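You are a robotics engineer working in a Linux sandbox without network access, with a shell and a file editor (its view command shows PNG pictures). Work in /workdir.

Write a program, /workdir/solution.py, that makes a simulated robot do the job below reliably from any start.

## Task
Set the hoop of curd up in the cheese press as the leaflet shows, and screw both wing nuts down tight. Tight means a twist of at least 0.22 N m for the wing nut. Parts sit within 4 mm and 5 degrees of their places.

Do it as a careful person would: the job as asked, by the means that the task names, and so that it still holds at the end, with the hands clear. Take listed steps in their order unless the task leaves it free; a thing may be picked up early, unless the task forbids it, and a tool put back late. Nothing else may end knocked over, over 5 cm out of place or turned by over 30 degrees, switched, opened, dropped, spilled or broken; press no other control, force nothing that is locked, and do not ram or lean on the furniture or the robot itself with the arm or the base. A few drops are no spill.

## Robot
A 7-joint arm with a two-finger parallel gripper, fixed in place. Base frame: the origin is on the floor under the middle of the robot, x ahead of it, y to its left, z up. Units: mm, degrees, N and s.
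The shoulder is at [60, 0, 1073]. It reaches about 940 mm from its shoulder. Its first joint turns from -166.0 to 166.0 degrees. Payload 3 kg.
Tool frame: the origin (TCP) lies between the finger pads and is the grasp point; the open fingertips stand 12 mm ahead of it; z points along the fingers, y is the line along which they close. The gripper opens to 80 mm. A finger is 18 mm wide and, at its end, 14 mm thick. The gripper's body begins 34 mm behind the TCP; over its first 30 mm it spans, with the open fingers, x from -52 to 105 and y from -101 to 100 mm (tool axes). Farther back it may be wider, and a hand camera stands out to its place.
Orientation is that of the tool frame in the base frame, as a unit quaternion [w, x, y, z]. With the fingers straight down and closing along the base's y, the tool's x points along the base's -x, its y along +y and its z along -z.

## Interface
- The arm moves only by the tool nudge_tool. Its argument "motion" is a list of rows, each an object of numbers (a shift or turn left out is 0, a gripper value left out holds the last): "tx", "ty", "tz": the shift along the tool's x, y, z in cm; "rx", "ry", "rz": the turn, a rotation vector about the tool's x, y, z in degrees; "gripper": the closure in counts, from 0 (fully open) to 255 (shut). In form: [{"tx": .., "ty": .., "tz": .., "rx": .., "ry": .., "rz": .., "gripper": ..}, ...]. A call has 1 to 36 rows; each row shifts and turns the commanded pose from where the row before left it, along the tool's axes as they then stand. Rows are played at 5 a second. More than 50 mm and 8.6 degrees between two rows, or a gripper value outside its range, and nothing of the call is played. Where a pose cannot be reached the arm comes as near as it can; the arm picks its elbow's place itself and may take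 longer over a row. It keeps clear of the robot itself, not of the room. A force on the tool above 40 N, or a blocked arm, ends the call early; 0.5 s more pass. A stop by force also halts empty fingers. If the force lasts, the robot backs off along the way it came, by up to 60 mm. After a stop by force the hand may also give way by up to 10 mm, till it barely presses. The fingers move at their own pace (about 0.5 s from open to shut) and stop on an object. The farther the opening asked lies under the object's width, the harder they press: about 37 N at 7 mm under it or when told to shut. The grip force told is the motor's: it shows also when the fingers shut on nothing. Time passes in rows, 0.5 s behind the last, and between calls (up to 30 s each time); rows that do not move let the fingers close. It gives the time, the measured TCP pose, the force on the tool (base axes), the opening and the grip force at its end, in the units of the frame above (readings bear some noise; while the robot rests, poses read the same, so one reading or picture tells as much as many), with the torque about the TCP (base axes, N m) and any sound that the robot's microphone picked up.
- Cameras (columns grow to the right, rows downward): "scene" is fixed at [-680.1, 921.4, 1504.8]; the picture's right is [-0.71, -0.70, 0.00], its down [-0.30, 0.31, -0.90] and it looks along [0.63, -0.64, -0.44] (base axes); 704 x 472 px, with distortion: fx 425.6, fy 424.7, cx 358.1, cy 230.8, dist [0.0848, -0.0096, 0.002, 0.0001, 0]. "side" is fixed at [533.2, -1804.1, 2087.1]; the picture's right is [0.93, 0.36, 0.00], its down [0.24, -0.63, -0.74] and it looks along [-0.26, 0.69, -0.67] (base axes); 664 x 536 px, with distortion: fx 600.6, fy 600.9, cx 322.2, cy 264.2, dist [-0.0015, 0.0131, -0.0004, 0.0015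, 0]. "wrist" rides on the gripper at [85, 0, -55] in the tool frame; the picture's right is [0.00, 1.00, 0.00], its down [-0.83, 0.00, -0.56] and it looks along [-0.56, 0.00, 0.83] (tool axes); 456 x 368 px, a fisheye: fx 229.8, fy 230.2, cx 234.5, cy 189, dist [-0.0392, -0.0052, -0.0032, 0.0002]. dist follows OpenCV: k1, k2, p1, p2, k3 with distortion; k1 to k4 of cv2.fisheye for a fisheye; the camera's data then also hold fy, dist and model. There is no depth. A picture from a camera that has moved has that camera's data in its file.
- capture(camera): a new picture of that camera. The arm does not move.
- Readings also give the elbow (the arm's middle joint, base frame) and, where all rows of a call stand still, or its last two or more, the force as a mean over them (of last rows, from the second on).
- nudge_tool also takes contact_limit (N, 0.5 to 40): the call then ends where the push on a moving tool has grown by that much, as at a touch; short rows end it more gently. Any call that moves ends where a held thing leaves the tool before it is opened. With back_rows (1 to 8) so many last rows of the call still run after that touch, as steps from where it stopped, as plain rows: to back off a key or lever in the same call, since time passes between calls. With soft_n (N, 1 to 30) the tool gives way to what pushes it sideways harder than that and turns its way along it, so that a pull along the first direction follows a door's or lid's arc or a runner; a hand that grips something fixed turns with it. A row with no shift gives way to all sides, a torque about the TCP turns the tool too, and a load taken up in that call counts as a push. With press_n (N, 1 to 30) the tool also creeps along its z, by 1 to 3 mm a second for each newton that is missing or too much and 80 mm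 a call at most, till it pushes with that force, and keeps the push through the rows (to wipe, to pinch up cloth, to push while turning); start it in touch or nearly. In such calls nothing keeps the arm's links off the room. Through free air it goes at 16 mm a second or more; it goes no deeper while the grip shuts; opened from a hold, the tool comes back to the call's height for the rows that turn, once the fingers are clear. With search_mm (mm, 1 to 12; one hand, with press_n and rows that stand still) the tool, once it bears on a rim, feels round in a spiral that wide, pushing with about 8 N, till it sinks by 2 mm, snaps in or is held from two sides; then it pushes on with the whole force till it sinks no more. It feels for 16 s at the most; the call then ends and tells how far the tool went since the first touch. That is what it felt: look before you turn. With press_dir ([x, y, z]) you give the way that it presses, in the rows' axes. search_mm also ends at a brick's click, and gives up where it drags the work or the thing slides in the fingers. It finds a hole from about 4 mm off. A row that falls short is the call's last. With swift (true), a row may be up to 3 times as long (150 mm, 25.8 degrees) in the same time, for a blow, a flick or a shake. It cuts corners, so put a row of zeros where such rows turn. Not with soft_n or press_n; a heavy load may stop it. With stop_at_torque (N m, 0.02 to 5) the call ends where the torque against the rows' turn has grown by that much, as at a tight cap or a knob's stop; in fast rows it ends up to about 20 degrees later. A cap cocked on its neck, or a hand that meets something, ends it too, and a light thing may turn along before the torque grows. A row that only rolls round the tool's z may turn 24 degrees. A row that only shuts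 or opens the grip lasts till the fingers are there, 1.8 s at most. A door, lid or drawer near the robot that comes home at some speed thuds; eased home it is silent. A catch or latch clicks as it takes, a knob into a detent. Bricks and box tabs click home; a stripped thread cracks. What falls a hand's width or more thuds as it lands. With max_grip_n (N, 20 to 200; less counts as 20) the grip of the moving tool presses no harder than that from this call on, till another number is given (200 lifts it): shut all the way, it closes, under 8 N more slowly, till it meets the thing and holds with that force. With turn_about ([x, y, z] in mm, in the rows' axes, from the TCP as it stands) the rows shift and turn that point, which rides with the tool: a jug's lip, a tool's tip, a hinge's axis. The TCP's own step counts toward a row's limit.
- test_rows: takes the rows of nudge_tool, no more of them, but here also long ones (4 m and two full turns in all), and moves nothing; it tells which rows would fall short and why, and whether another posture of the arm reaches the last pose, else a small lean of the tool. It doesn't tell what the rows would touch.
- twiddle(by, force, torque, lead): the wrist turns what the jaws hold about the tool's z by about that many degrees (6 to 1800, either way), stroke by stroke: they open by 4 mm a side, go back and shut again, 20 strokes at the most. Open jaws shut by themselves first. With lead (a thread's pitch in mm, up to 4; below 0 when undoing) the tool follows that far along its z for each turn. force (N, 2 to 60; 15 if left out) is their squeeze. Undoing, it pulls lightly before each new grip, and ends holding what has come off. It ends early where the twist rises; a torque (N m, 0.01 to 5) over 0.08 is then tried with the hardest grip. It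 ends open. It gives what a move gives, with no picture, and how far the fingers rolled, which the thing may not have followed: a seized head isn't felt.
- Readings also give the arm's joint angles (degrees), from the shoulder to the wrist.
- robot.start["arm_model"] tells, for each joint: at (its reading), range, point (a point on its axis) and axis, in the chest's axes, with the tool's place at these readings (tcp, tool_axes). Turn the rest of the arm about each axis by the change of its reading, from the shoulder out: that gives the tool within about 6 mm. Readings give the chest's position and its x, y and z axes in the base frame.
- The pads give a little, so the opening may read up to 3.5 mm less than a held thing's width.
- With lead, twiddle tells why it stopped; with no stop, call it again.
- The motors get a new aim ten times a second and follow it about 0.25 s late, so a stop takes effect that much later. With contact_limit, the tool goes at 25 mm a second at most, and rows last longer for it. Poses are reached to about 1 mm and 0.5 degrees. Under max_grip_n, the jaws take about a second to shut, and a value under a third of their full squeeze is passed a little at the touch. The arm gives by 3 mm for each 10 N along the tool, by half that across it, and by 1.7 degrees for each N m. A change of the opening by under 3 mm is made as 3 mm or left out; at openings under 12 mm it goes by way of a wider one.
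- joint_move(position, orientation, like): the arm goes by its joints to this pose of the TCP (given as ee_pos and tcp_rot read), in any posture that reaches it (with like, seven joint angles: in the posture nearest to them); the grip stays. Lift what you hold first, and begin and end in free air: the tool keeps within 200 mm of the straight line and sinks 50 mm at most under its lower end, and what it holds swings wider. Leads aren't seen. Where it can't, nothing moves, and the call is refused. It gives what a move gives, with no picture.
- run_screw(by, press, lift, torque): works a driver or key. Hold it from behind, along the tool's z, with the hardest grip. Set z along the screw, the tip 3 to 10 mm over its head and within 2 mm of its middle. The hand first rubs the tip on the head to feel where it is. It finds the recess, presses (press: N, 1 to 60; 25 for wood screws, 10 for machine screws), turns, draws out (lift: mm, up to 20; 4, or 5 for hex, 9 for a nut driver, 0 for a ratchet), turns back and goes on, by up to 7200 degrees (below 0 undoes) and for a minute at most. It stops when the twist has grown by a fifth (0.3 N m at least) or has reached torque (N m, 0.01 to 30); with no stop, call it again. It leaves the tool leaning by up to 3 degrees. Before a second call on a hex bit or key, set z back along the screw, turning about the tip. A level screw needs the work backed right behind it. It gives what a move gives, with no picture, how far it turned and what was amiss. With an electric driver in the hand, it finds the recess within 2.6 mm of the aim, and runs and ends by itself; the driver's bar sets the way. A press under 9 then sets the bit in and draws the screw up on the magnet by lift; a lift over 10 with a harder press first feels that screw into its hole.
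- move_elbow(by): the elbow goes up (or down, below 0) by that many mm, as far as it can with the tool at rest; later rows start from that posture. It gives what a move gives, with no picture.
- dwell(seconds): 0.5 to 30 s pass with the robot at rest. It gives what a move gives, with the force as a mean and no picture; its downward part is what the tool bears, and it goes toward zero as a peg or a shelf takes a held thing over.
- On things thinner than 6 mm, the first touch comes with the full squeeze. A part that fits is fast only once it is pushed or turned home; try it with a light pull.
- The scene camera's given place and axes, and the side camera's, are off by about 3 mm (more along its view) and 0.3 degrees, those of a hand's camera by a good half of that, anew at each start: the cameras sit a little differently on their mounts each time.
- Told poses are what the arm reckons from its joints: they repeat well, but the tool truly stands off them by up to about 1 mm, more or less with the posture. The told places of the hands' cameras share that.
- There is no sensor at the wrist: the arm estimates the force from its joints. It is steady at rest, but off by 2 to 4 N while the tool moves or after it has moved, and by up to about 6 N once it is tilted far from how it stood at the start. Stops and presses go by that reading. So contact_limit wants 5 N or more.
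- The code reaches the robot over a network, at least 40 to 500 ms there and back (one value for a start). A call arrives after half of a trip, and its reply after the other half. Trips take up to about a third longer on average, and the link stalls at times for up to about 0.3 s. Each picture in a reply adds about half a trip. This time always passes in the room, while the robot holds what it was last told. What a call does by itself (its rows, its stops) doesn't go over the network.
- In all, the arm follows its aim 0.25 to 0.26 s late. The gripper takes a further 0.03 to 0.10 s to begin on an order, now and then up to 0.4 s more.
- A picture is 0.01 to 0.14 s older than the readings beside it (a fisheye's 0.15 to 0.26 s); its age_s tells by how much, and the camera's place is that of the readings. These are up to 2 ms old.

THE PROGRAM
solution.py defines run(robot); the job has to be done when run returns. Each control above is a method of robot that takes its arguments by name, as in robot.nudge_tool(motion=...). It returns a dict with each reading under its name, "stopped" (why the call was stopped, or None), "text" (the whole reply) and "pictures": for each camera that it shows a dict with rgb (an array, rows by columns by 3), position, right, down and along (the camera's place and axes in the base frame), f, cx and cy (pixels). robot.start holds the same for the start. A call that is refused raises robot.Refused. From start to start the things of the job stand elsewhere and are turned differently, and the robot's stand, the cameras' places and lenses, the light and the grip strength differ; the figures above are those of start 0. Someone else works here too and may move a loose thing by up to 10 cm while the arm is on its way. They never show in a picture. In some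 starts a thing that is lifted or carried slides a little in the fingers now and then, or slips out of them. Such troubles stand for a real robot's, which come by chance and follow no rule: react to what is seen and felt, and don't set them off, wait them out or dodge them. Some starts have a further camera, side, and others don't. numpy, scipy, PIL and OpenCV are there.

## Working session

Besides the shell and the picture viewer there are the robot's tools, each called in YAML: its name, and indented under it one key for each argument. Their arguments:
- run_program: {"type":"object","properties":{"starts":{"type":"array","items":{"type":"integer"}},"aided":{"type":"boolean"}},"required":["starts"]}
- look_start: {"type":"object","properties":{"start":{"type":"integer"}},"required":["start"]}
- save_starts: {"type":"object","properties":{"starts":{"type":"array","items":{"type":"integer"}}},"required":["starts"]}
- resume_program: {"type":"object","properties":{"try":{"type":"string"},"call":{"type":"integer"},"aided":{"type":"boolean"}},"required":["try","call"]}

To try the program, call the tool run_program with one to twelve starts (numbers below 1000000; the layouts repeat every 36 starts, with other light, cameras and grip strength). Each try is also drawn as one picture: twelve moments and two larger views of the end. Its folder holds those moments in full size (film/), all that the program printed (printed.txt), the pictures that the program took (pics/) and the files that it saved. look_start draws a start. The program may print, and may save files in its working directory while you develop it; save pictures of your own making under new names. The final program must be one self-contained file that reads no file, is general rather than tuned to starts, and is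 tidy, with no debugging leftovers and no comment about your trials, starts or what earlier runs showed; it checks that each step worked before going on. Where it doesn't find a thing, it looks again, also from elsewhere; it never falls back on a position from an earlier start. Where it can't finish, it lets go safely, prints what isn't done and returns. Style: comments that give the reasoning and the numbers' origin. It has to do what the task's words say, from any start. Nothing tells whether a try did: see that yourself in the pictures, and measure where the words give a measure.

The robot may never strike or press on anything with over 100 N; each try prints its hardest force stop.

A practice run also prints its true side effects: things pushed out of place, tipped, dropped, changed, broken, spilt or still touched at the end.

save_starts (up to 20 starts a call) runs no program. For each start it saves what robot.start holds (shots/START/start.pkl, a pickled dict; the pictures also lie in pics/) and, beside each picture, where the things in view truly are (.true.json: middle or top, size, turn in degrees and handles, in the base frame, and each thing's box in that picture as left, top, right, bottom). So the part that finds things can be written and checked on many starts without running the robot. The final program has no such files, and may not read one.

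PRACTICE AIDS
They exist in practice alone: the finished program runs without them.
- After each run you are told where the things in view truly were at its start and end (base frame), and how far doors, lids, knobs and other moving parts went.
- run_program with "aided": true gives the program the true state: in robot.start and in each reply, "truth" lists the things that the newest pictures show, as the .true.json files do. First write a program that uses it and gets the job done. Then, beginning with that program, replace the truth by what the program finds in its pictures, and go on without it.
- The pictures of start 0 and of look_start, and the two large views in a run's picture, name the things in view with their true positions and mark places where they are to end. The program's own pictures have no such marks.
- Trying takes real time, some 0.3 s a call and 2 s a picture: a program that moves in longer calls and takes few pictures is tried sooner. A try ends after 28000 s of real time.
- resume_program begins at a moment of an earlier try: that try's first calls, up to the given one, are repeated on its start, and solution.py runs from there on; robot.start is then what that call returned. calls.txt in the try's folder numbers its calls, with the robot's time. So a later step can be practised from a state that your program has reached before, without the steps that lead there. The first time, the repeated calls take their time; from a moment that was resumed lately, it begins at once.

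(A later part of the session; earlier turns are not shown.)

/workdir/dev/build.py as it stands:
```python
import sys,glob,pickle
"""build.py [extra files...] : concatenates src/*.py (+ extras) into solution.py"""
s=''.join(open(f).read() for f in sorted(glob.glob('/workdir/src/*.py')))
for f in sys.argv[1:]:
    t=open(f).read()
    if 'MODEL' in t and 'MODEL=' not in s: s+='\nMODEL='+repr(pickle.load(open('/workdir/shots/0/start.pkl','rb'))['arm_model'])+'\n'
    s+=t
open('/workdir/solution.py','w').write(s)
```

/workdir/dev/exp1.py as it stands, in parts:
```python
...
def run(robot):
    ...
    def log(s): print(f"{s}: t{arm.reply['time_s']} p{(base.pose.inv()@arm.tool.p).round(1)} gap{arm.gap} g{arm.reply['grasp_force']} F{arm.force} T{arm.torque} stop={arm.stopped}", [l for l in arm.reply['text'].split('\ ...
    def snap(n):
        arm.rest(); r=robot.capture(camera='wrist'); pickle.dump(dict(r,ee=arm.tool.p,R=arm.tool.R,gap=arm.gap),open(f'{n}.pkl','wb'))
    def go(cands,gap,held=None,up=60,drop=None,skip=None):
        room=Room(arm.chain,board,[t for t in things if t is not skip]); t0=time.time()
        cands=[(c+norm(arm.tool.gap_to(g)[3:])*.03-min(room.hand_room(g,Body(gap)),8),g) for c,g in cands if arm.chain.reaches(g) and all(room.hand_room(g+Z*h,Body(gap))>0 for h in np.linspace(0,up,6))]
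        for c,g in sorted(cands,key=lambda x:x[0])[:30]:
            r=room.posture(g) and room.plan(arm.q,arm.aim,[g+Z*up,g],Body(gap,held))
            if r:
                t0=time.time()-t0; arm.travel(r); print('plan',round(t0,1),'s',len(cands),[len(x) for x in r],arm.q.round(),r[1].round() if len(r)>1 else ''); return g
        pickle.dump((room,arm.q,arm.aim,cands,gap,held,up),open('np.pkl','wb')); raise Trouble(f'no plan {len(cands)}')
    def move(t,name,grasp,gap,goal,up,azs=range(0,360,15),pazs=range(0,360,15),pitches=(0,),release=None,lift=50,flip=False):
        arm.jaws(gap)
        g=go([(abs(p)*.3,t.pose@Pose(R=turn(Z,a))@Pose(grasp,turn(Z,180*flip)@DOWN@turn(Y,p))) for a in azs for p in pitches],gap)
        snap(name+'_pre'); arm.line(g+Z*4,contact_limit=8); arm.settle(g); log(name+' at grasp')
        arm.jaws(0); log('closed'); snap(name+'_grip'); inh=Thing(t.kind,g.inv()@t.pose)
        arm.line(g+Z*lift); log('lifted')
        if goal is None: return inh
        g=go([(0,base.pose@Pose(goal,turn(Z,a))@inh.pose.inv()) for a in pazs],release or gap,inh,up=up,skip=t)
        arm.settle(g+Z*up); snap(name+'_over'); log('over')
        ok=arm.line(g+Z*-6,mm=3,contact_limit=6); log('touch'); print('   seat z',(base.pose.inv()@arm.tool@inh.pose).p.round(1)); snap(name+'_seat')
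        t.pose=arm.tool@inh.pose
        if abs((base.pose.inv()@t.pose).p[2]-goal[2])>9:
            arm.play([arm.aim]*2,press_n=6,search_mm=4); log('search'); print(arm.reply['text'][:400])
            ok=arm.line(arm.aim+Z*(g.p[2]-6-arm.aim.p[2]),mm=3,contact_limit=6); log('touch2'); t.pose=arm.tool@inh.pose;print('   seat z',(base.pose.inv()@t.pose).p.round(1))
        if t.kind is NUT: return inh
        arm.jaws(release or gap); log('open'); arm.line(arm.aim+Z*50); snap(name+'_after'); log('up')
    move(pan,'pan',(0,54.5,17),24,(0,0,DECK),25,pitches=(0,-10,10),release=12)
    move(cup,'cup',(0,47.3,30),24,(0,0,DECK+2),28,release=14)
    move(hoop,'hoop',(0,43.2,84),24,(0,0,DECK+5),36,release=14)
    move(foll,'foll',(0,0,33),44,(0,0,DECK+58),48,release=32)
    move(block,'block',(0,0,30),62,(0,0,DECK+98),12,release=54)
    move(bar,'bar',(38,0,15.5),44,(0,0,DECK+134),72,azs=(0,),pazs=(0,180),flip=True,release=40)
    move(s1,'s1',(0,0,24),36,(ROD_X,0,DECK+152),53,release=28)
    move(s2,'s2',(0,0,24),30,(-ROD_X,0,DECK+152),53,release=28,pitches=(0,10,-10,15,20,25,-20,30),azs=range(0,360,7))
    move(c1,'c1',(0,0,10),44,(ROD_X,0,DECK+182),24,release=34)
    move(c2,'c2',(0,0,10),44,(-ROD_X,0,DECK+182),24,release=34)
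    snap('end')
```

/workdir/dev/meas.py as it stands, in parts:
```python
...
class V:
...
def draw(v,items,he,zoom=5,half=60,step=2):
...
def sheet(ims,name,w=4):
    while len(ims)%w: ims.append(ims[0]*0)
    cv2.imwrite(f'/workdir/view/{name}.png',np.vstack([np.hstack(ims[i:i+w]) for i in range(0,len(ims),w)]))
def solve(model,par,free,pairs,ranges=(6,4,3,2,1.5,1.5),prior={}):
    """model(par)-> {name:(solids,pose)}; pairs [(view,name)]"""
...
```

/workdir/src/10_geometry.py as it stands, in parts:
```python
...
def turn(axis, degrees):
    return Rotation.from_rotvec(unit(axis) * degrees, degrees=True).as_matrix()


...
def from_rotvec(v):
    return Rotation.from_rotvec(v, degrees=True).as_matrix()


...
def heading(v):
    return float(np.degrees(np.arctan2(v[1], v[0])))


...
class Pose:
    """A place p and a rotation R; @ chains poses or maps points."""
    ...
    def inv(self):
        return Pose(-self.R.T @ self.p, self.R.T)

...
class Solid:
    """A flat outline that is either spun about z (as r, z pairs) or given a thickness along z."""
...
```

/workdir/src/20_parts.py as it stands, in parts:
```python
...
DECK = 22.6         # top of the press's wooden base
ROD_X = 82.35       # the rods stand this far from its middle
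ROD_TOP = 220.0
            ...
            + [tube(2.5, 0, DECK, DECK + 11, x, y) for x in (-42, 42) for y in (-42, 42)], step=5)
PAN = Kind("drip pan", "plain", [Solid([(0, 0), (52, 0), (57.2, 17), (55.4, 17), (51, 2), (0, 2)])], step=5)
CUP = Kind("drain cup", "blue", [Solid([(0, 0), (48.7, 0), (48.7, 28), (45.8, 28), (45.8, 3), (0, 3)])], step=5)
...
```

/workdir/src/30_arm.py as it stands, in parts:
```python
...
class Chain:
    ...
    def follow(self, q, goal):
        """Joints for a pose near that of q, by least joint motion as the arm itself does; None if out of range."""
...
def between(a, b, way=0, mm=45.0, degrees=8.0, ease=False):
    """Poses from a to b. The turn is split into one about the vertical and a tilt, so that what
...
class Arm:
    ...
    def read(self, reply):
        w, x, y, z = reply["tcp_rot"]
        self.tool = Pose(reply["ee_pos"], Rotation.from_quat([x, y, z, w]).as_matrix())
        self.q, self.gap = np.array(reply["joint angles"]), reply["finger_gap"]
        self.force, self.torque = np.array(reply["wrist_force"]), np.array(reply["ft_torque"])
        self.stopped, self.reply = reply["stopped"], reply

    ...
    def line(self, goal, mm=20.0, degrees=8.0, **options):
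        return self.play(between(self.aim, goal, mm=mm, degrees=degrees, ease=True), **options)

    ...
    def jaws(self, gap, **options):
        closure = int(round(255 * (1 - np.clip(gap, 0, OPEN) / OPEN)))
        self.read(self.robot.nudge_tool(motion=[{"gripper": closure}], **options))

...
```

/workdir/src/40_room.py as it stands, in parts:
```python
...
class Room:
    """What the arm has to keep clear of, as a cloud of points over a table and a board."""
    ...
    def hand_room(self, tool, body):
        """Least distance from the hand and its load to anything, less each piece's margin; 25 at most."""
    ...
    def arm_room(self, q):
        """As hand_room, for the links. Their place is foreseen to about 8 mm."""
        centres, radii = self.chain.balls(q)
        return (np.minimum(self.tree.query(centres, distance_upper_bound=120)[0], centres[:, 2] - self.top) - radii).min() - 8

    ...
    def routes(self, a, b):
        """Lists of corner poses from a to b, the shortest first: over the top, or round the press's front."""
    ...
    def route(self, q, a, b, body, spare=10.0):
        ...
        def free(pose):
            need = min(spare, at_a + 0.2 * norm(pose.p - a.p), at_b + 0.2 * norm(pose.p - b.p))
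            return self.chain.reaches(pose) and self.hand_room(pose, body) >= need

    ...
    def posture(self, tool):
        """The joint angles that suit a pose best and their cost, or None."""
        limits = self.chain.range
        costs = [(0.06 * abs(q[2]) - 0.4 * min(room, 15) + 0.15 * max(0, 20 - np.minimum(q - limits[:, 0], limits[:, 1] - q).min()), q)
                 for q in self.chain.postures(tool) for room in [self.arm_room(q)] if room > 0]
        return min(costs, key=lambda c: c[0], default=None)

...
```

View /workdir/view/a.png

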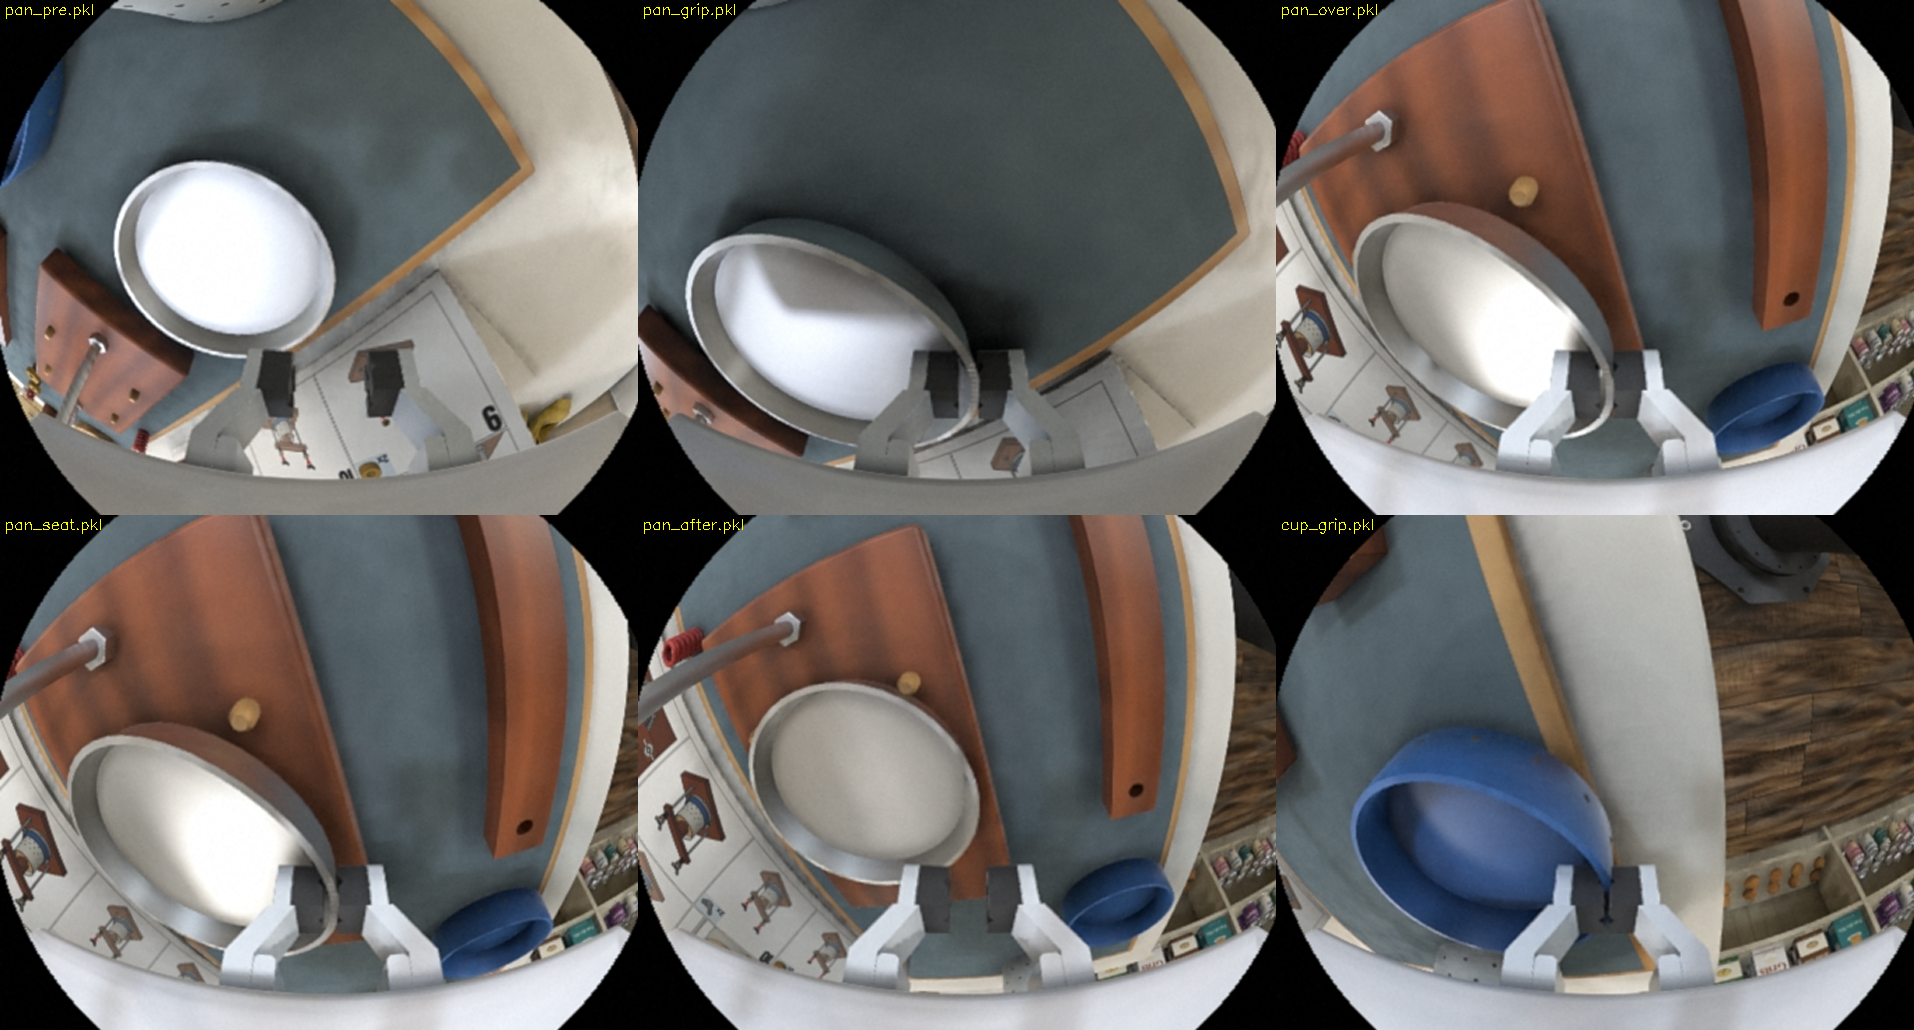

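```bash
cd /workdir && cat dev/meas.py dev/m1.py dev/m2.py dev/cam.py; python3 -c "
import pickle;print(pickle.load(open('dev/par0.pkl','rb')))"; cat shots/0/pics/000_wrist.json; head -c 2500 shots/0/pics/000_wrist.true.json
```

```text
import sys,pickle; sys.path.insert(0,'/workdir/dev')
exec(open('/workdir/src/10_geometry.py').read())
from scipy.optimize import least_squares
class V:
    def __init__(s,f):
        d=pickle.load(open(f,'rb')); c=d['pictures']['wrist']; s.c=c; s.name=f
        s.tool=Pose(d['ee'],d['R']); s.cam=Pose(c['position'],Rotation.from_matrix(np.array([c['right'],c['down'],c['along']]).T).as_matrix())
        s.img=cv2.GaussianBlur(c['rgb'].astype(np.float32),(0,0),0.6)
    def eye(s,he): return s.cam@Pose(he[:3],from_rotvec(he[3:]))
    def proj(s,P,he):
        q=s.eye(he).inv()@P; c=s.c;k=c['dist']
        r=np.hypot(q[:,0],q[:,1])+1e-9;t=np.arctan2(r,q[:,2]);t2=t*t
        td=t*(1+t2*(k[0]+t2*(k[1]+t2*(k[2]+t2*k[3]))))
        return np.c_[c['f']*td*q[:,0]/r+c['cx'],c['fy']*td*q[:,1]/r+c['cy']]
def edges(solids,eye,step=2):
    E=[s.edges(eye,step) for s in solids]
    return [np.vstack(c) for c in zip(*E)]
def visible(v,solids,pose,he,step=2):
    e=pose.inv()@v.eye(he).p
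    P,T,L=edges(solids,e,step); ok=np.ones(len(P),bool)
    for s in solids: ok&=~s.hides(e,L)
    uv=v.proj(pose@P,he)
    ok&=(np.hypot(uv[:,0]-234,uv[:,1]-189)<225)&(uv[:,1]>4)&(uv[:,1]<325)&(uv[:,0]>4)&(uv[:,0]<451)
    ok&=~((uv[:,1]>240)&(abs(uv[:,0]-234)>70))
    return P,T,ok
def draw(v,items,he,zoom=5,half=60,step=2):
    pts=[]
    for solids,pose in items:
        P,T,ok=visible(v,solids,pose,he,step); pts.append(v.proj(pose@P[ok],he))
    pts=np.vstack(pts)
    c=((pts.min(0)+pts.max(0))/2).astype(int); h=int(max(np.ptp(pts,axis=0))/2+8); z=440/(2*h)
    M=np.array([[z,0,-(c[0]-h)*z],[0,z,-(c[1]-h)*z]])
    im=cv2.warpAffine(np.ascontiguousarray(v.c['rgb'][...,::-1]),M,(440,440),flags=cv2.INTER_CUBIC)
    for u in pts@M[:,:2].T+M[:,2]: cv2.circle(im,(int(u[0]*8),int(u[1]*8)),8,(0,255,0),-1,cv2.LINE_AA,3)
    return im
def sheet(ims,name,w=4):
    while len(ims)%w: ims.append(ims[0]*0)
    cv2.imwrite(f'/workdir/view/{name}.png',np.vstack([np.hstack(ims[i:i+w]) for i in range(0,len(ims),w)]))
def solve(model,par,free,pairs,ranges=(6,4,3,2,1.5,1.5),prior={}):
    """model(par)-> {name:(solids,pose)}; pairs [(view,name)]"""
    par={k:v+np.random.uniform(-.05,.05) for k,v in par.items()}; hek=['h0','h1','h2','h3','h4','h5']; p0=dict(par)
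    for rg in ranges:
        M=model(par); he=np.array([par[k] for k in hek]); rows=[]
        for v,n in pairs:
            P,T,ok=visible(v,*M[n],he); pose=M[n][1]
            if ok.sum()<3: continue
            P=P[ok];uv=v.proj(pose@P,he);t=unit(v.proj(pose@(P+T[ok]*.1),he)-uv);nn=t[:,::-1]*[1,-1]
            s=np.arange(-rg-1,rg+1.01,.25); m=(uv[:,None]+s[None,:,None]*nn[:,None]).astype(np.float32)
            pr=cv2.remap(v.img,m[...,0],m[...,1],cv2.INTER_CUBIC); g=np.linalg.norm(pr[:,4:]-pr[:,:-4],axis=2); s=s[2:-2]
            pk=np.zeros_like(g); pk[:,1:-1]=g[:,1:-1]*((g[:,1:-1]>=g[:,2:])&(g[:,1:-1]>g[:,:-2]))
            j=(np.sqrt(pk)*np.exp(-(s/rg)**2)).argmax(1); w=np.clip((pk[np.arange(len(j)),j]-5)/20,0,1)
            rows.append((v,n,ok,uv,nn,s[j],w,P))
        def res(q,he):
            M2=model(q); out=[]
            for v,n,ok,uv,nn,d,w,P0 in rows:
                e=M[n][1].inv()@v.eye(he).p
                P=edges(M2[n][0],e)[0]
                P=P[ok] if len(P)==len(ok) else None
                if P is None: return None
                out.append(((v.proj(M2[n][1]@P,he)-uv)*nn).sum(1))
            return np.concatenate(out)
        d=np.concatenate([r[5] for r in rows]);w=np.concatenate([r[6] for r in rows]);J=[];r0=res(par,he)
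        for k in free:
            for e in (.002,-.002):
                q=dict(par);q[k]+=e;r=res(q,np.array([q[k] for k in hek]))
                if r is not None: J.append((r-r0)/e);break
        J=np.array(J).T;x=np.zeros(len(free)); L=np.array([1/prior.get(k,3.)**2 for k in free])
        for it in range(8):
            ww=w/(1+((d-J@x)/(rg/3))**2)**2*.3
            H=J.T@(J*ww[:,None])+np.diag(L); x=np.linalg.solve(H,J.T@(ww*d)+L*np.array([p0[k]-par[k] for k in free]))
        for k,dx in zip(free,x): par[k]+=dx
    print('rms',np.sqrt(np.average((d-J@x)**2,weights=ww)).round(2),' '.join(f'{k}={par[k]:.2f}' for k in free))
    return par
from meas import *
W={n:V(f'/workdir/runs/005_start0/{n}.pkl') for n in 'nut1 nut2 nut3 spring1 spring2 collar1 block1 block2 foll1 rod1 rod2 bar2 bar1 cup1 hoop1 hoop2 pan1 base1'.split()}
par=dict(h0=0,h1=0,h2=0,h3=0,h4=0,h5=0,bh=22,rod=85,rr=4,pin=42,pinr=3,pinh=8,
 p0=52,p1=57,pw=1.5,pf=2,c0=47,c1=49,cw=2.5,cf=3,hr=44.5,hw=2.5,hc=60,fh=12,fk=12,hole=5,si=5.5,ci=4.5,z=752.)
pos=dict(base=(449,485,-45),pan=(346,637,0),cup=(227,504,0),hoop=(186,651,0),foll=(675,322,0),block=(647,226,0),bar=(378,357,-45),spring=(565,251,0),collar=(541,287,0),collar2=(502,325,0))
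for k,v in pos.items(): par.update({k+'x':v[0],k+'y':v[1],k+'a':v[2]})
def model(q):
    S=dict(base=[box((-105,105),(-62,62),(0,q['bh']))]+[tube(q['rr'],0,q['bh']+6,220,s*q['rod']) for s in(-1,1)]+[tube(q['pinr'],0,q['bh'],q['bh']+q['pinh'],a*q['pin'],b*q['pin']) for a in(-1,1) for b in(-1,1)],
     pan=[Solid([(0,0),(q['p0'],0),(q['p1'],17),(q['p1']-q['pw'],17),(q['p0']-q['pw'],q['pf']),(0,q['pf'])])],
     cup=[Solid([(0,0),(q['c0'],0),(q['c1'],28),(q['c1']-q['cw'],28),(q['c0']-q['cw'],q['cf']),(0,q['cf'])])],
     hoop=[Solid([(0,0),(q['hr'],0),(q['hr'],90),(q['hr']-q['hw'],90),(q['hr']-q['hw'],q['hc']),(0,q['hc'])])],
     foll=[Solid([(0,0),(40.5,0),(40.5,q['fh']),(q['fk'],q['fh']),(q['fk'],40),(0,40)])],block=[tube(22,0,0,36)],
     bar=[box((-100,100),(-15,15),(0,18))]+[tube(q['hole'],0,17.9,18,s*q['rod']) for s in(-1,1)],spring=[tube(9,q['si'],0,30)],collar=[tube(12,q['ci'],12,20)],collar2=[tube(12,q['ci'],12,20)])
    return {k:(S[k],Pose((q[k+'x'],q[k+'y'],q['z']),turn(Z,q[k+'a']))) for k in S}
pairs=[(W[v],n) for n,vs in dict(base='base1 pan1 hoop1',pan='pan1 hoop1 hoop2',cup='cup1 hoop1 hoop2',hoop='hoop1 hoop2 pan1',foll='foll1 base1',block='block1 block2',bar='bar1 bar2 base1',spring='spring1 spring2 collar1',collar='collar1 spring1 spring2 bar1',collar2='collar1 bar1 base1').items() for v in vs.split()]
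hk=[f'h{i}' for i in range(6)]
pr={k+c:.3 for k in pos for c in 'xya'}; pr.update(h3=.2,h4=.2,h5=.2,z=.2)
par=solve(model,par,hk+['bh','rod','pin','p0','p1','c0','c1','hc','fh','fk'],pairs,ranges=(8,6,4,3),prior=pr)
par=solve(model,par,[k for k in par if not(k.endswith('a') and k not in('basea','bara'))],pairs,ranges=(3,2,2,1.5,1.5),prior=pr)
pickle.dump(par,open('/workdir/dev/par0.pkl','wb'))
he=np.array([par[k] for k in hk]);M=model(par)
sheet([draw(W[v],[M[n]],he,step=3) for n,v in [x.split(':') for x in 'base:base1 base:pan1 pan:pan1 cup:cup1 hoop:hoop1 foll:foll1 bar:bar1 spring:spring1 collar:collar1 block:block2 pan:cup1 base:rod2'.split()]],'a')
from meas import *
import cam
ims=[]
for i in [0,2,4,5]:
    d=pickle.load(open(f'../runs/005_start0/hand{i}.pkl','rb')); c=d['pictures']['scene']; T=Pose(d['ee'],d['R'])
    z=3.; u0=cam.project(c,T@np.array([0,0,-80.]))-[100,100]
    im=cv2.warpAffine(np.ascontiguousarray(c['rgb'][...,::-1]),np.array([[z,0,-u0[0]*z],[0,z,-u0[1]*z]]),(600,600),flags=cv2.INTER_CUBIC)
    def bx(x,y,zz,P=Pose(),col=(0,255,0)):
        C=np.array(list(itertools.product(x,y,zz)),float); uv=(cam.project(c,T@(P@C))-u0)*z
        for a in range(8):
            for b in (1,2,4):
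                if a<a^b: cv2.line(im,tuple(uv[a].astype(int)),tuple(uv[a^b].astype(int)),col,1)
    bx((-31,31),(-102,102),(-125,-34)); bx((-52,-25),(-16,16),(-78,-38),col=(0,0,255))
    bx((-16,16),(-16,16),(-28,0),Pose((85,0,-55),turn(Y,-34.2)),col=(255,255,0))
    ims.append(im)
sheet(ims,'a',2)
par=pickle.load(open('par0.pkl','rb')); he=np.array([par[f'h{i}'] for i in range(6)])
W={n:V(f'/workdir/runs/005_start0/{n}.pkl') for n in 'nut1 nut2 nut3 g60 g120 g180 g240 spring1 spring2 collar1 bar1 pan1 hoop1 hoop2 cup1 base1 rod1 rod2'.split()}
par.update(x=624,y=147,a=88,n0=10,n1=8.5,nh=14,ni=4,t=2,w0=5,w1=16,w2=4,w3=23.5,w4=15,w5=23,w6=21,w7=18,w8=23,w9=11,w10=21)
def model(q):
    wing=lambda s:Solid([(s*8,q['w0']-2),(s*q['w1'],q['w2']+3),(s*q['w3'],q['w4']),(s*q['w5'],q['w6']),(s*q['w7'],q['w8']),(s*q['w9'],q['w10']),(s*6,14)],depth=(-q['t'],q['t']),at=Pose(R=turn(X,90)))
    return dict(nut=([Solid([(q['ni'],0),(q['n0'],0),(q['n1'],q['nh']),(q['ni'],q['nh'])]),wing(1),wing(-1)],Pose((q['x'],q['y'],740),turn(Z,q['a']))))
pairs=[(W[v],'nut') for v in('nut1','nut2','nut3')]
q=solve(model,par,'x y a n0 n1 nh ni t w0 w1 w2 w3 w4 w5 w6 w7 w8 w9 w10'.split(),pairs,ranges=(4,3,3,2,2,1.5),prior=dict(x=.3,y=.3,a=.5))
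ims=[draw(v,[model(q)['nut']],he,step=1) for v,_ in pairs]
# fingers, rectified on the plane x=+8.75 of the tool
for n in ['g60','g120','g180','g240']:
    v=W[n]; yy,zz=np.meshgrid(np.arange(440)/5-44,np.arange(440)/5-60)
    P=np.c_[np.full(yy.size,8.75),yy.ravel(),zz.ravel()]
    m=v.proj(v.tool@P,he).reshape(440,440,2).astype(np.float32)
    im=cv2.remap(np.ascontiguousarray(v.c['rgb'][...,::-1]),m[...,0],m[...,1],cv2.INTER_CUBIC)
    im=(255*(im/255.)**.7).astype(np.uint8)
    for a in range(20,440,50):
        for b in range(0,440,50): cv2.circle(im,(a,b),1,(0,255,0) if (a,b)!=(220,300) else (0,0,255),-1)
    ims.append(im)
sheet(ims,'b')
import numpy as np, cv2, pickle
def Rz(d):
    a=np.radians(d); return np.array([[np.cos(a),-np.sin(a),0],[np.sin(a),np.cos(a),0],[0,0,1]])
def project(c,P):
    P=np.asarray(P,float); d=P-np.asarray(c['position'])
    x=d@np.asarray(c['right']);y=d@np.asarray(c['down']);z=d@np.asarray(c['along'])
    k=c['dist']
    if c['model']=='fisheye':
        r=np.hypot(x,y)+1e-9; t=np.arctan2(r,z); t2=t*t
        td=t*(1+t2*(k[0]+t2*(k[1]+t2*(k[2]+t2*k[3]))))
        return np.stack([c['f']*td*x/r+c['cx'],c['fy']*td*y/r+c['cy']],-1)
    x=x/z;y=y/z;r2=x*x+y*y;g=1+r2*(k[0]+r2*(k[1]+r2*k[4]))
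    return np.stack([c['f']*(x*g+2*k[2]*x*y+k[3]*(r2+2*x*x))+c['cx'],c['fy']*(y*g+k[2]*(r2+2*y*y)+2*k[3]*x*y)+c['cy']],-1)
def plane(c,O,U,V,w,h,s,interp=cv2.INTER_CUBIC):
    u,v=np.meshgrid(np.arange(int(w*s))/s,np.arange(int(h*s))/s)
    P=np.asarray(O)+u[...,None]*np.asarray(U)+v[...,None]*np.asarray(V)
    m=project(c,P).astype(np.float32)
    return cv2.remap(np.ascontiguousarray(c['rgb'][...,::-1]),m[...,0],m[...,1],interp)
{'h0': np.float64(0.04792243867558374), 'h1': np.float64(-0.7113970484435657), 'h2': np.float64(-0.7727473130800075), 'h3': np.float64(0.15482376333120657), 'h4': np.float64(0.19845479711385033), 'h5': np.float64(0.04624143229484438), 'bh': np.float64(22.62568050404972), 'rod': np.float64(82.34092621545061), 'rr': np.float64(3.782742943990187), 'pin': np.float64(41.85540509607694), 'pinr': np.float64(2.4622480677362186), 'pinh': np.float64(11.034897944956082), 'p0': np.float64(51.38877002014905), 'p1': np.float64(57.396798797452405), 'pw': np.float64(0.011723487630531382), 'pf': np.float64(2.438793210819375), 'c0': np.float64(48.974068303290615), 'c1': np.float64(48.563431722131966), 'cw': np.float64(3.0770453768767334), 'cf': np.float64(2.776536130532905), 'hr': np.float64(44.35217533224004), 'hw': np.float64(2.2701589139580305), 'hc': np.float64(52.697058570988375), 'fh': np.float64(13.232749040783192), 'fk': np.float64(11.336261608047831), 'hole': np.float64(4.527231497530189), 'si': np.float64(5.960131944717797), 'ci': np.float64(4.47603403024758), 'z': np.float64(751.8846719582593), 'basex': np.float64(449.028802350622), 'basey': np.float64(484.68428769511274), 'basea': np.float64(-45.01154609981419), 'panx': np.float64(346.0598800905021), 'pany': np.float64(637.3202437862196), 'pana': -0.028096858603472087, 'cupx': np.float64(226.56560843060782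), 'cupy': np.float64(503.6498250550287), 'cupa': -0.04108733137585409, 'hoopx': np.float64(186.0700235483529), 'hoopy': np.float64(650.9094296820882), 'hoopa': -0.013858911902953585, 'follx': np.float64(674.9504637338534), 'folly': np.float64(322.1311873069216), 'folla': 0.03792456449856987, 'blockx': np.float64(647.050531645489), 'blocky': np.float64(226.09233382378355), 'blocka': 0.052170787301639814, 'barx': np.float64(378.1315241817989), 'bary': np.float64(357.08648672225615), 'bara': np.float64(-44.92552417300137), 'springx': np.float64(565.0130287501954), 'springy': np.float64(251.06327370920525), 'springa': -0.06337555474368048, 'collarx': np.float64(541.0344319366385), 'collary': np.float64(286.9514077979103), 'collara': 0.010181913601230712, 'collar2x': np.float64(502.0235304985639), 'collar2y': np.float64(325.0267647544726), 'collar2a': 0.07484584023489133}
{"position": [291.1, 123.8, 1149.5], "right": [-0.0016, 1.0, 0.0022], "down": [0.8264, 0.0001, 0.563], "along": [0.563, 0.0027, -0.8264], "f": 229.8, "cx": 234.5, "cy": 189.0, "fy": 230.2, "dist": [-0.0392, -0.0052, -0.0032, 0.0002], "model": "fisheye", "age_s": 0.231}{"time_s": 0.0, "things": [{"name": "press base", "centre": [449.0, 485.0, 862.0], "size": [210.0, 124.0, 220.0], "yaw": -45.0, "tilt": 0, "foot_top_z": [752.0, 972.0], "box": [342, 87, 473, 249]}, {"name": "drip pan", "centre": [346.0, 637.0, 760.0], "size": [114.0, 114.0, 17.0], "yaw": -45.0, "tilt": 0, "foot_top_z": [752.0, 769.0], "handles": [[385.0, 598.0, 765.0]], "box": [419, 88, 458, 147]}, {"name": "drain cup", "centre": [227.0, 504.0, 766.0], "size": [98.0, 98.0, 28.0], "yaw": -26.0, "tilt": 0, "foot_top_z": [752.0, 780.0], "handles": [[269.0, 484.0, 774.0]], "box": [383, 22, 445, 95]}, {"name": "cheese hoop", "centre": [186.0, 651.0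, 797.0], "size": [89.0, 89.0, 90.0], "yaw": 125.0, "tilt": 0, "foot_top_z": [752.0, 842.0], "handles": [[162.0, 686.0, 832.0]], "box": [424, 32, 463, 91]}, {"name": "follower disc", "centre": [675.0, 322.0, 772.0], "size": [81.0, 81.0, 40.0], "yaw": -45.0, "tilt": 0, "foot_top_z": [752.0, 792.0], "handles": [[675.0, 322.0, 780.0]], "box": [297, 214, 330, 242]}, {"name": "pusher block", "centre": [647.0, 226.0, 770.0], "size": [44.0, 44.0, 36.0], "yaw": 116.0, "tilt": 0, "foot_top_z": [752.0, 788.0], "box": [268, 212, 289, 237]}, {"name": "cross bar", "centre": [378.0, 357.0, 761.0], "size": [200.0, 30.0, 18.0], "yaw": -45.0, "tilt": 0, "foot_top_z": [752.0, 770.0], "box": [306, 63, 403, 157]}, {"name": "press spring", "centre": [593.0, 468.0, 767.0], "size": [18.0, 18.0, 30.0], "yaw": 100.0, "tilt": 0, "foot_top_z": [752.0, 782.0], "box": [367, 197, 378, 209]}, {"name": "brass collar", "centre": [502.0, 325.0, 768.0], "size": [24.0, 24.0, 8.0], "yaw": -45.0, "tilt": 0, "foot_top_z": [764.0, 772.0], "box": [327, 163, 339, 176]}, {"name": "press spring", "centre": [565.0, 251.0, 767.0], "size": [18.0, 18.0, 30.0], "yaw": -48.0, "tilt": 0, "foot_top_z": [752.0, 782.0], "box": [289, 188, 300, 202]}, {"name": "brass collar", "centre": [541.0, 287.0, 768.0], "size": [24.0, 24.0, 8.0], "yaw": -45.0, "tilt": 0, "foot_top_z": [764.0, 772.0], "box": [306, 180, 318, 192]}, {"name": "wing nut", "centre": [767.0, 290.0, 752.0], "size": [47.0, 20.0, 23.0], "yaw": 159.0, "tilt": 0, "foot_top_z": [740.0, 763.0], "box": [290, 245, 299, 259]}, {"name": "wing nut", "centre": [624.0, 147.0, 752.0], "size": [47.0, 20.0, 23.0], "yaw": 88.0, "tilt": 0, "foot_top_z": [740.0, 763.0], "box": [234, 205, 255, 216]}]}
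```

```bash
cd /workdir/dev && cat > m3.py <<'EOF'
from meas import *
par=pickle.load(open('par0.pkl','rb')); he=np.array([par[f'h{i}'] for i in range(6)])
W={n:V(f'/workdir/runs/005_start0/{n}.pkl') for n in 'pan1 hoop1 hoop2 cup1'.split()}
W.update({n:V(f'/workdir/runs/006_start0/{n}.pkl') for n in 'pan_pre pan_grip pan_over pan_seat pan_after cup_pre cup_grip'.split()})
par.update(p0=53,p1=57,pw=2,pi=51,pf=2)
g=W['pan_grip'].tool; inh=g.inv()@Pose((346.06,637.3,752))
for k in 'abc': par.update({k+c:0 for c in 'xyzuv'})
def model(q):
    S=[Solid([(0,0),(q['p0'],0),(q['p1'],17),(q['p1']-q['pw'],17),(q['pi'],q['pf']),(0,q['pf'])])]
    def held(v,k): return W[v].tool@Pose((q[k+'x'],q[k+'y'],q[k+'z']),from_rotvec([q[k+'u'],q[k+'v'],0]))@inh
    return dict(pan=(S,Pose((q['panx'],q['pany'],752))),grip=(S,held('pan_grip','a')),over=(S,held('pan_over','b')),
      after=(S,Pose((447+q['cx'],484+q['cy'],776+q['cz']),from_rotvec([q['cu'],q['cv'],0]))))
pairs=[(W[v],'pan') for v in('pan1','hoop1','pan_pre')]
par=solve(model,par,'p0 p1 pw pi pf panx pany'.split(),pairs,ranges=(3,2,1.5,1.5,1.2),prior=dict(panx=.3,pany=.3))
par['bu']=-10
best=solve(model,par,[k+c for k in 'abc' for c in 'xyzuv'],[(W['pan_grip'],'grip'),(W['pan_over'],'over'),(W['pan_after'],'after')],ranges=(20,15,10,8,6,4,3,2,1.5),prior={k+c:10 for k in 'abc' for c in 'xyzuv'})
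M=model(best)
sheet([draw(W[v],[M[n]],he,step=3) for v,n in pairs+[]and[('pan1','pan'),('pan_pre','pan'),('hoop1','pan'),('pan_grip','grip'),('pan_over','over'),('pan_after','after')]],'a',3)
print(inh.p, inh.R.round(2))
EOF
python3 m3.py
```

```text
rms 0.22 p0=50.67 p1=57.30 pw=2.84 pi=50.82 pf=2.62 panx=346.02 pany=637.34
rms 0.23 ax=0.75 ay=0.88 az=0.64 au=-0.30 av=0.31 bx=2.14 by=0.08 bz=0.48 bu=-11.94 bv=-0.36 cx=0.59 cy=-0.74 cz=-0.72 cu=-0.01 cv=-0.01
[ -1.51616083 -53.88806953  18.25110458] [[-1.   -0.   -0.  ]
 [-0.    1.   -0.01]
 [ 0.   -0.01 -1.  ]]
```

View /workdir/view/a.png

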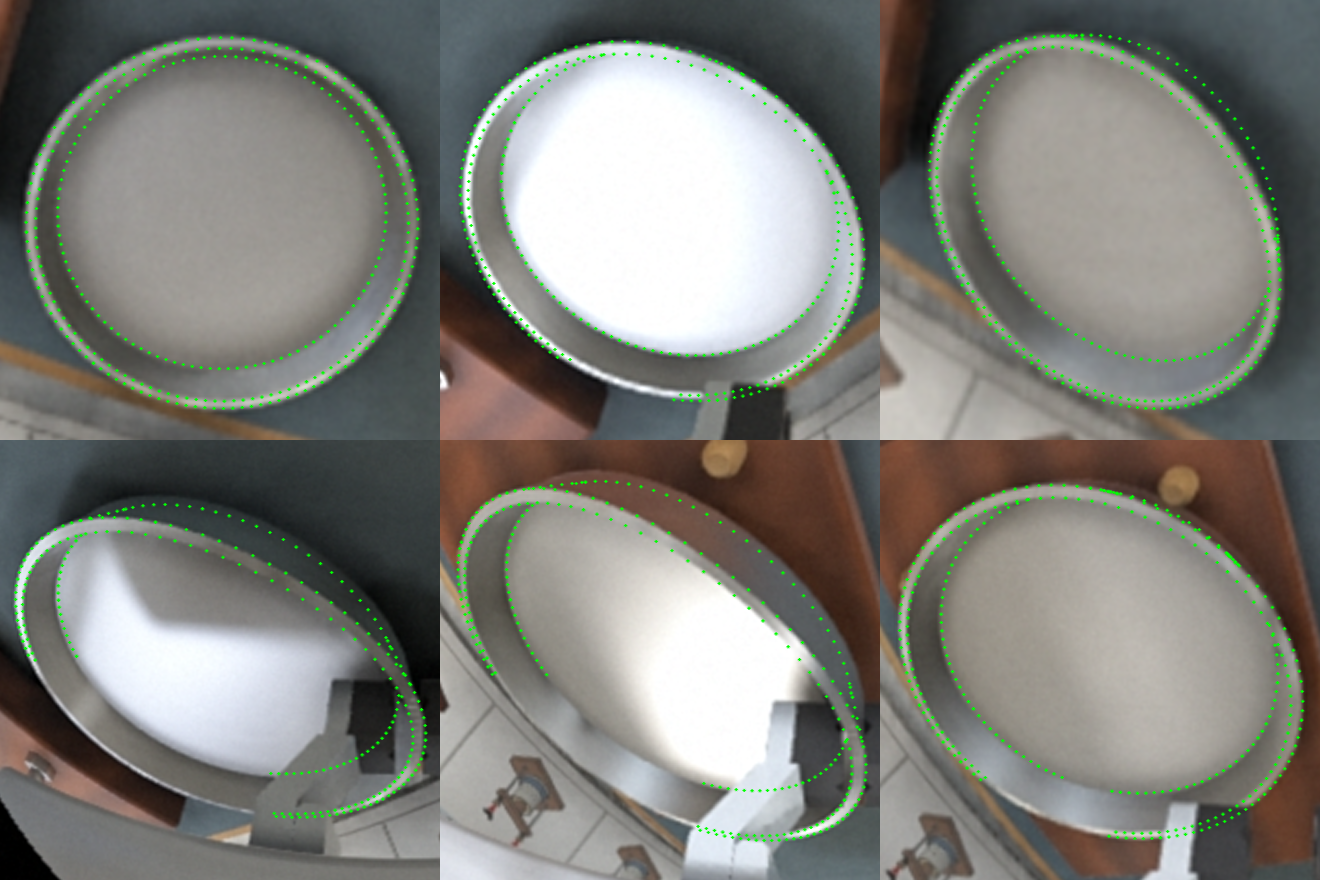

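```bash
cd /workdir && python3 - <<'EOF'
s=open('src/20_parts.py').read()
s=s.replace("[(0, 0), (52, 0), (57.2, 17), (55.4, 17), (51, 2), (0, 2)]","[(0, 0), (53.7, 0), (57.3, 17), (54.4, 17), (50.9, 2.5), (0, 2.5)]")
open('src/20_parts.py','w').write(s)
s=open('dev/exp1.py').read()
s=s.replace("pickle.dump((room,arm.q,arm.aim,cands,gap,held,up),open('np.pkl','wb')); ","")
s=s.replace("release=None,lift=50,flip=False)","release=None,lift=50,flip=False,roll=0)")
s=s.replace("Pose(grasp,turn(Z,180*flip)@DOWN@turn(Y,p))","Pose(grasp,turn(X,roll)@turn(Z,180*flip)@DOWN@turn(Y,p))")
s=s.replace("move(pan,'pan',(0,54.5,17),24,(0,0,DECK),25,pitches=(0,-10,10),release=12)","move(pan,'pan',(0,55.9,17.5),26,(0,0,DECK),25,pitches=(0,-10,10),release=14,roll=-12)")
s=s.replace("        arm.jaws(release or gap); log('open'); arm.line(arm.aim+Z*50)","        t.pose=Pose(base.pose@np.r_[goal[:2],min(goal[2]+3,(base.pose.inv()@t.pose).p[2])],t.pose.R)\n        arm.jaws(release or gap); log('open'); arm.line(arm.aim+arm.aim.axis*-14); arm.line(arm.aim+Z*36)")
s=s.replace("    snap('end')","    snap('end')\n    move(n1,'n1',(0,0,17),64,(ROD_X,0,ROD_TOP),12,azs=(90,270),pazs=range(0,360,15),release=60)")
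open('dev/exp1.py','w').write(s)
EOF
python3 dev/build.py dev/exp1.py && timeout 500 python3 dev/fake.py 0 2>&1 | grep -E "plan|Error|Trouble"
```

```text
    raise Trouble(f'no plan {len(cands)}')
solution.Trouble: no plan 0
```

```bash
cd /workdir && sed -i "s/(0,55.9,17.5),26,/(0,56.2,19),18,/" dev/exp1.py && python3 dev/build.py dev/exp1.py && timeout 500 python3 dev/fake.py 0 2>&1 | grep -E "plan|Error|Trouble"
```

```text
plan 1.2 s 6 [5, 7, 8] [ 62.  33.   6. 113. -19.  24. -52.] [ 57. -12.  11. 136.   3.  55. -68.]
    raise Trouble(f'no plan {len(cands)}')
solution.Trouble: no plan 10
```

```bash
cd /workdir && cat > /tmp/dbg.py <<'EOF'
import sys; sys.argv=['x','0']
sys.path.insert(0,'/workdir'); import solution as S, numpy as np
op=S.Room.plan
def plan(self,q,start,legs,body):
    r=op(self,q,start,legs,body)
    if body.load is not None: print('plan',r is not None,'yaw',round(S.heading(legs[0].R[:,0])),'from',round(S.heading(start.R[:,0])),q.round(),'room a,b',self.hand_room(start,body),self.hand_room(legs[0],body),'posture',self.posture(legs[-1])[1].round())
    return r
S.Room.plan=plan
exec(open('/workdir/dev/fake.py').read())
EOF
python3 /tmp/dbg.py 2>&1 | tail -30
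```

```text
plan 1.2 s 6 [5, 7, 8] [ 62.  33.   6. 113. -19.  24. -52.] [ 57. -12.  11. 136.   3.  55. -68.]
pan at grasp: t7.6 p[-180.6  -21.2   19.2] gap17.88235294117647 g0 F[0 0 0] T[0 0 0] stop=None []
closed: t8.4 p[-180.6  -21.2   19.2] gap0.0 g0 F[0 0 0] T[0 0 0] stop=None []
lifted: t9.8 p[-180.6  -21.2   69. ] gap0.0 g0 F[0 0 0] T[0 0 0] stop=None []
plan False yaw -45 from -45 [ 62.  34.   5. 113. -19.  23. -52.] room a,b 7.231676592219925 11.360383516782996 posture [ 51.  29.  -0. 130.  -8.   9. -76.]
plan False yaw -30 from -45 [ 62.  34.   5. 113. -19.  23. -52.] room a,b 7.231676592219925 11.400931431669818 posture [  53.   29.   -1.  130.   15.    9. -112.]
plan False yaw -60 from -45 [ 62.  34.   5. 113. -19.  23. -52.] room a,b 7.231676592219925 11.400931431663313 posture [ 51.  30.   1. 128. -24.  12. -46.]
plan False yaw -15 from -45 [ 62.  34.   5. 113. -19.  23. -52.] room a,b 7.231676592219925 4.587668788372337 posture [  50.   30.    1.  128.   22.   12. -136.]
plan False yaw -75 from -45 [ 62.  34.   5. 113. -19.  23. -52.] room a,b 7.231676592219925 11.366879046992906 posture [ 55.  30.  -2. 125. -24.  16. -28.]
plan False yaw 105 from -45 [ 62.  34.   5. 113. -19.  23. -52.] room a,b 7.231676592219925 11.366879046998125 posture [ 89.  69. -59.  84.  63.  76.  92.]
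Traceback (most recent call last):
  File "/tmp/dbg.py", line 9, in <module>
    exec(open('/workdir/dev/fake.py').read())
    ~~~~^^^^^^^^^^^^^^^^^^^^^^^^^^^^^^^^^^^^^
  File "<string>", line 24, in <module>
  File "/workdir/solution.py", line 628, in run
    move(pan,'pan',(0,56.2,19),18,(0,0,DECK),25,pitches=(0,-10,10),release=14,roll=-12)
    ~~~~^^^^^^^^^^^^^^^^^^^^^^^^^^^^^^^^^^^^^^^^^^^^^^^^^^^^^^^^^^^^^^^^^^^^^^^^^^^^^^^
  File "/workdir/solution.py", line 618, in move
    g=go([(0,base.pose@Pose(goal,turn(Z,a))@inh.pose.inv()) for a in pazs],release or gap,inh,up=up,skip=t)
  File "/workdir/solution.py", line 610, in go
    raise Trouble(f'no plan {len(cands)}')
solution.Trouble: no plan 10
```

```bash
cd /workdir && cat > /tmp/dbg.py <<'EOF'
import sys; sys.argv=['x','0']
sys.path.insert(0,'/workdir'); import solution as S, numpy as np
op=S.Room.plan; on=[0]
def plan(self,q,start,legs,body):
    on[0]=body.load is not None
    r=op(self,q,start,legs,body)
    if on[0]: sys.exit()
    return r
S.Room.plan=plan
def trace(self,q,poses):
    for i,pose in enumerate(poses):
        last,q=q,self.chain.follow(q,pose)
        if q is None or np.abs(q-last).max()>45 or self.arm_room(q)<0:
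            if on[0]: print(i,len(poses),(self.to_board@pose.p).round(),last.round(),None if q is None else (q.round(),self.arm_room(q)))
            return None
    return q
S.Room.trace=trace
exec(open('/workdir/dev/fake.py').read())
EOF
python3 /tmp/dbg.py 2>&1 | tail -30
```

```text
plan 1.0 s 6 [5, 7, 8] [ 62.  33.   6. 113. -19.  24. -52.] [ 57. -12.  11. 136.   3.  55. -68.]
pan at grasp: t7.6 p[-180.6  -21.2   19.2] gap17.88235294117647 g0 F[0 0 0] T[0 0 0] stop=None []
closed: t8.4 p[-180.6  -21.2   19.2] gap0.0 g0 F[0 0 0] T[0 0 0] stop=None []
lifted: t9.8 p[-180.6  -21.2   69. ] gap0.0 g0 F[0 0 0] T[0 0 0] stop=None []
```

```bash
cd /workdir && cat > /tmp/dbg.py <<'EOF'
import sys; sys.argv=['x','0']
sys.path.insert(0,'/workdir'); import solution as S, numpy as np
op=S.Room.plan
def plan(self,q,start,legs,body):
    if body.load is not None:
        a,b=start,legs[0]
        for corners in self.routes(a,b)[:14]:
            poses=[p for u,v in zip([a]+corners,corners) for p in S.between(u,v)]
            r=[self.hand_room(p,body) for p in poses]; i=int(np.argmin(r))
            print([(self.to_board@c.p).round().tolist() for c in corners],np.round(r[i],1),(self.to_board@poses[i].p).round())
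        sys.exit()
    return op(self,q,start,legs,body)
S.Room.plan=plan
exec(open('/workdir/dev/fake.py').read())
EOF
timeout 120 python3 /tmp/dbg.py 2>&1 | tail -16
```

```text
closed: t8.4 p[-180.6  -21.2   19.2] gap0.0 g0 F[0 0 0] T[0 0 0] stop=None []
lifted: t9.8 p[-180.6  -21.2   69. ] gap0.0 g0 F[0 0 0] T[0 0 0] stop=None []
[[-0.0, -16.0, 67.0]] -30.8 [-72.  -2.  68.]
[[-181.0, 19.0, 90.0], [-0.0, -16.0, 90.0], [-0.0, -16.0, 67.0]] -30.8 [-72.  -2.  90.]
[[-181.0, 19.0, 130.0], [-0.0, -16.0, 130.0], [-0.0, -16.0, 67.0]] -19.5 [-72.  -2. 130.]
[[-181.0, 19.0, 90.0], [-0.0, -130.0, 90.0], [-0.0, -16.0, 90.0], [-0.0, -16.0, 67.0]] -3.6 [-90. -56.  90.]
[[-181.0, 19.0, 180.0], [-0.0, -16.0, 180.0], [-0.0, -16.0, 67.0]] -1.4 [-108.    5.  180.]
[[-181.0, 19.0, 90.0], [-181.0, -130.0, 90.0], [-0.0, -16.0, 90.0], [-0.0, -16.0, 67.0]] -2.3 [-36. -39.  90.]
[[-181.0, 19.0, 130.0], [-0.0, -130.0, 130.0], [-0.0, -16.0, 130.0], [-0.0, -16.0, 67.0]] -3.7 [-90. -56. 130.]
[[-181.0, 19.0, 130.0], [-181.0, -130.0, 130.0], [-0.0, -16.0, 130.0], [-0.0, -16.0, 67.0]] -1.7 [-36. -39. 130.]
[[-181.0, 19.0, 90.0], [-181.0, -130.0, 90.0], [-0.0, -130.0, 90.0], [-0.0, -16.0, 90.0], [-0.0, -16.0, 67.0]] 7.3 [-181.   19.   90.]
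[[-181.0, 19.0, 240.0], [-0.0, -16.0, 240.0], [-0.0, -16.0, 67.0]] -1.4 [-108.    5.  240.]
[[-181.0, 19.0, 90.0], [0.0, -200.0, 90.0], [0.0, -200.0, 90.0], [-0.0, -16.0, 90.0], [-0.0, -16.0, 67.0]] -1.8 [-129.  -44.   90.]
[[-181.0, 19.0, 180.0], [-0.0, -130.0, 180.0], [-0.0, -16.0, 180.0], [-0.0, -16.0, 67.0]] -2.4 [-120.  -31.  180.]
[[-181.0, 19.0, 130.0], [-181.0, -130.0, 130.0], [-0.0, -130.0, 130.0], [-0.0, -16.0, 130.0], [-0.0, -16.0, 67.0]] 7.3 [-181.   19.  100.]
[[-181.0, 19.0, 270.0], [-0.0, -16.0, 270.0], [-0.0, -16.0, 67.0]] 7.3 [-181.   19.  109.]
```

```bash
cd /workdir && sed -i "s/need = min(spare, at_a + 0.2 \* norm(pose.p - a.p), at_b + 0.2 \* norm(pose.p - b.p))/need = min(spare, at_a + 0.1 * max(0, norm(pose.p - a.p) - 60), at_b + 0.1 * max(0, norm(pose.p - b.p) - 60))/" src/40_room.py && python3 dev/build.py dev/exp1.py && timeout 500 python3 dev/fake.py 0 2>&1 | grep -E "plan|Error|Trouble"
```

```text
plan 0.7 s 6 [24] [ 57.  34.  11. 113. -25.  25. -48.] 
plan 0.4 s 10 [17] [ 40.  26.   9. 131. -22.  13. -66.] 
plan 0.4 s 18 [10] [ 51.  16.  22. 139. -13.  27. -52.] 
plan 0.4 s 10 [11] [ 36.  27.  15. 122. -12.  33. -75.] 
plan 0.4 s 24 [12] [ 59.  28.  24. 109. -16.  46. -44.] 
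plan 0.3 s 12 [12] [ 34.  20.  18. 121.  -9.  41. -77.] 
plan 0.5 s 24 [17] [  20.   42.    9.   92.   -8.   47. -102.] 
plan 0.4 s 12 [18] [ 38.  24.  14. 111.  -8.  46. -49.] 
plan 0.4 s 24 [17] [ 17.  32.   4. 109.  -3.  39. -82.] 
plan 0.4 s 12 [19] [ 37.  24.  15. 111.  -8.  46. -48.] 
plan 0.2 s 1 [13] [ 29.  16.  14. 141.  -9.  23. -85.] 
plan 0.2 s 2 [11] [ 29.  17.  21. 108.  -7.  56. -82.] 
plan 0.3 s 16 [13] [  15.   25.   11.  124.   -9.   32. -103.] 
plan 0.3 s 24 [13] [ 24.  17.  21. 108.  -7.  57. -87.] 
plan 3.5 s 14 [6, 7, 13] [ 74.  70. -57.  64.  48.  84. -33.] [ 145.   49. -115.  139.   46.   73.  -53.]
plan 0.4 s 24 [11] [105.  49. -68.  84.  41.  91. -21.] 
plan 0.8 s 24 [15] [ 87.  43. -57. 121.  53.  46. -78.] 
plan 0.4 s 24 [11] [103.  37. -69. 107.  39.  64. -56.] 
plan 0.7 s 11 [8] [ 94.  41. -57. 124.  52.  44. -73.] 
plan 0.3 s 24 [13] [114.  39. -67. 102.  40.  66. -40.] 
    raise Trouble(f'no plan {len(cands)}')
solution.Trouble: no plan 0
```

```bash
cd /workdir && sed -i "s/move(n1,'n1',(0,0,17),64,(ROD_X,0,ROD_TOP),12,azs=(90,270),pazs=range(0,360,15),release=60)/move(n1,'n1',(0,0,14.5),36,(ROD_X,0,ROD_TOP),12,azs=(0,180),pazs=range(0,360,15),release=36)/" dev/exp1.py && python3 dev/build.py dev/exp1.py && timeout 500 python3 dev/fake.py 0 2>&1 | grep -E "plan|Error|Trouble" | tail -3
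```

```text
plan 0.3 s 24 [13] [114.  39. -67. 102.  40.  66. -40.] 
plan 0.2 s 2 [17] [  64.   45.  -50.  116.   51.   44. -106.] 
plan 0.4 s 24 [14] [101.  34. -66. 107.  34.  63. -68.] 
```

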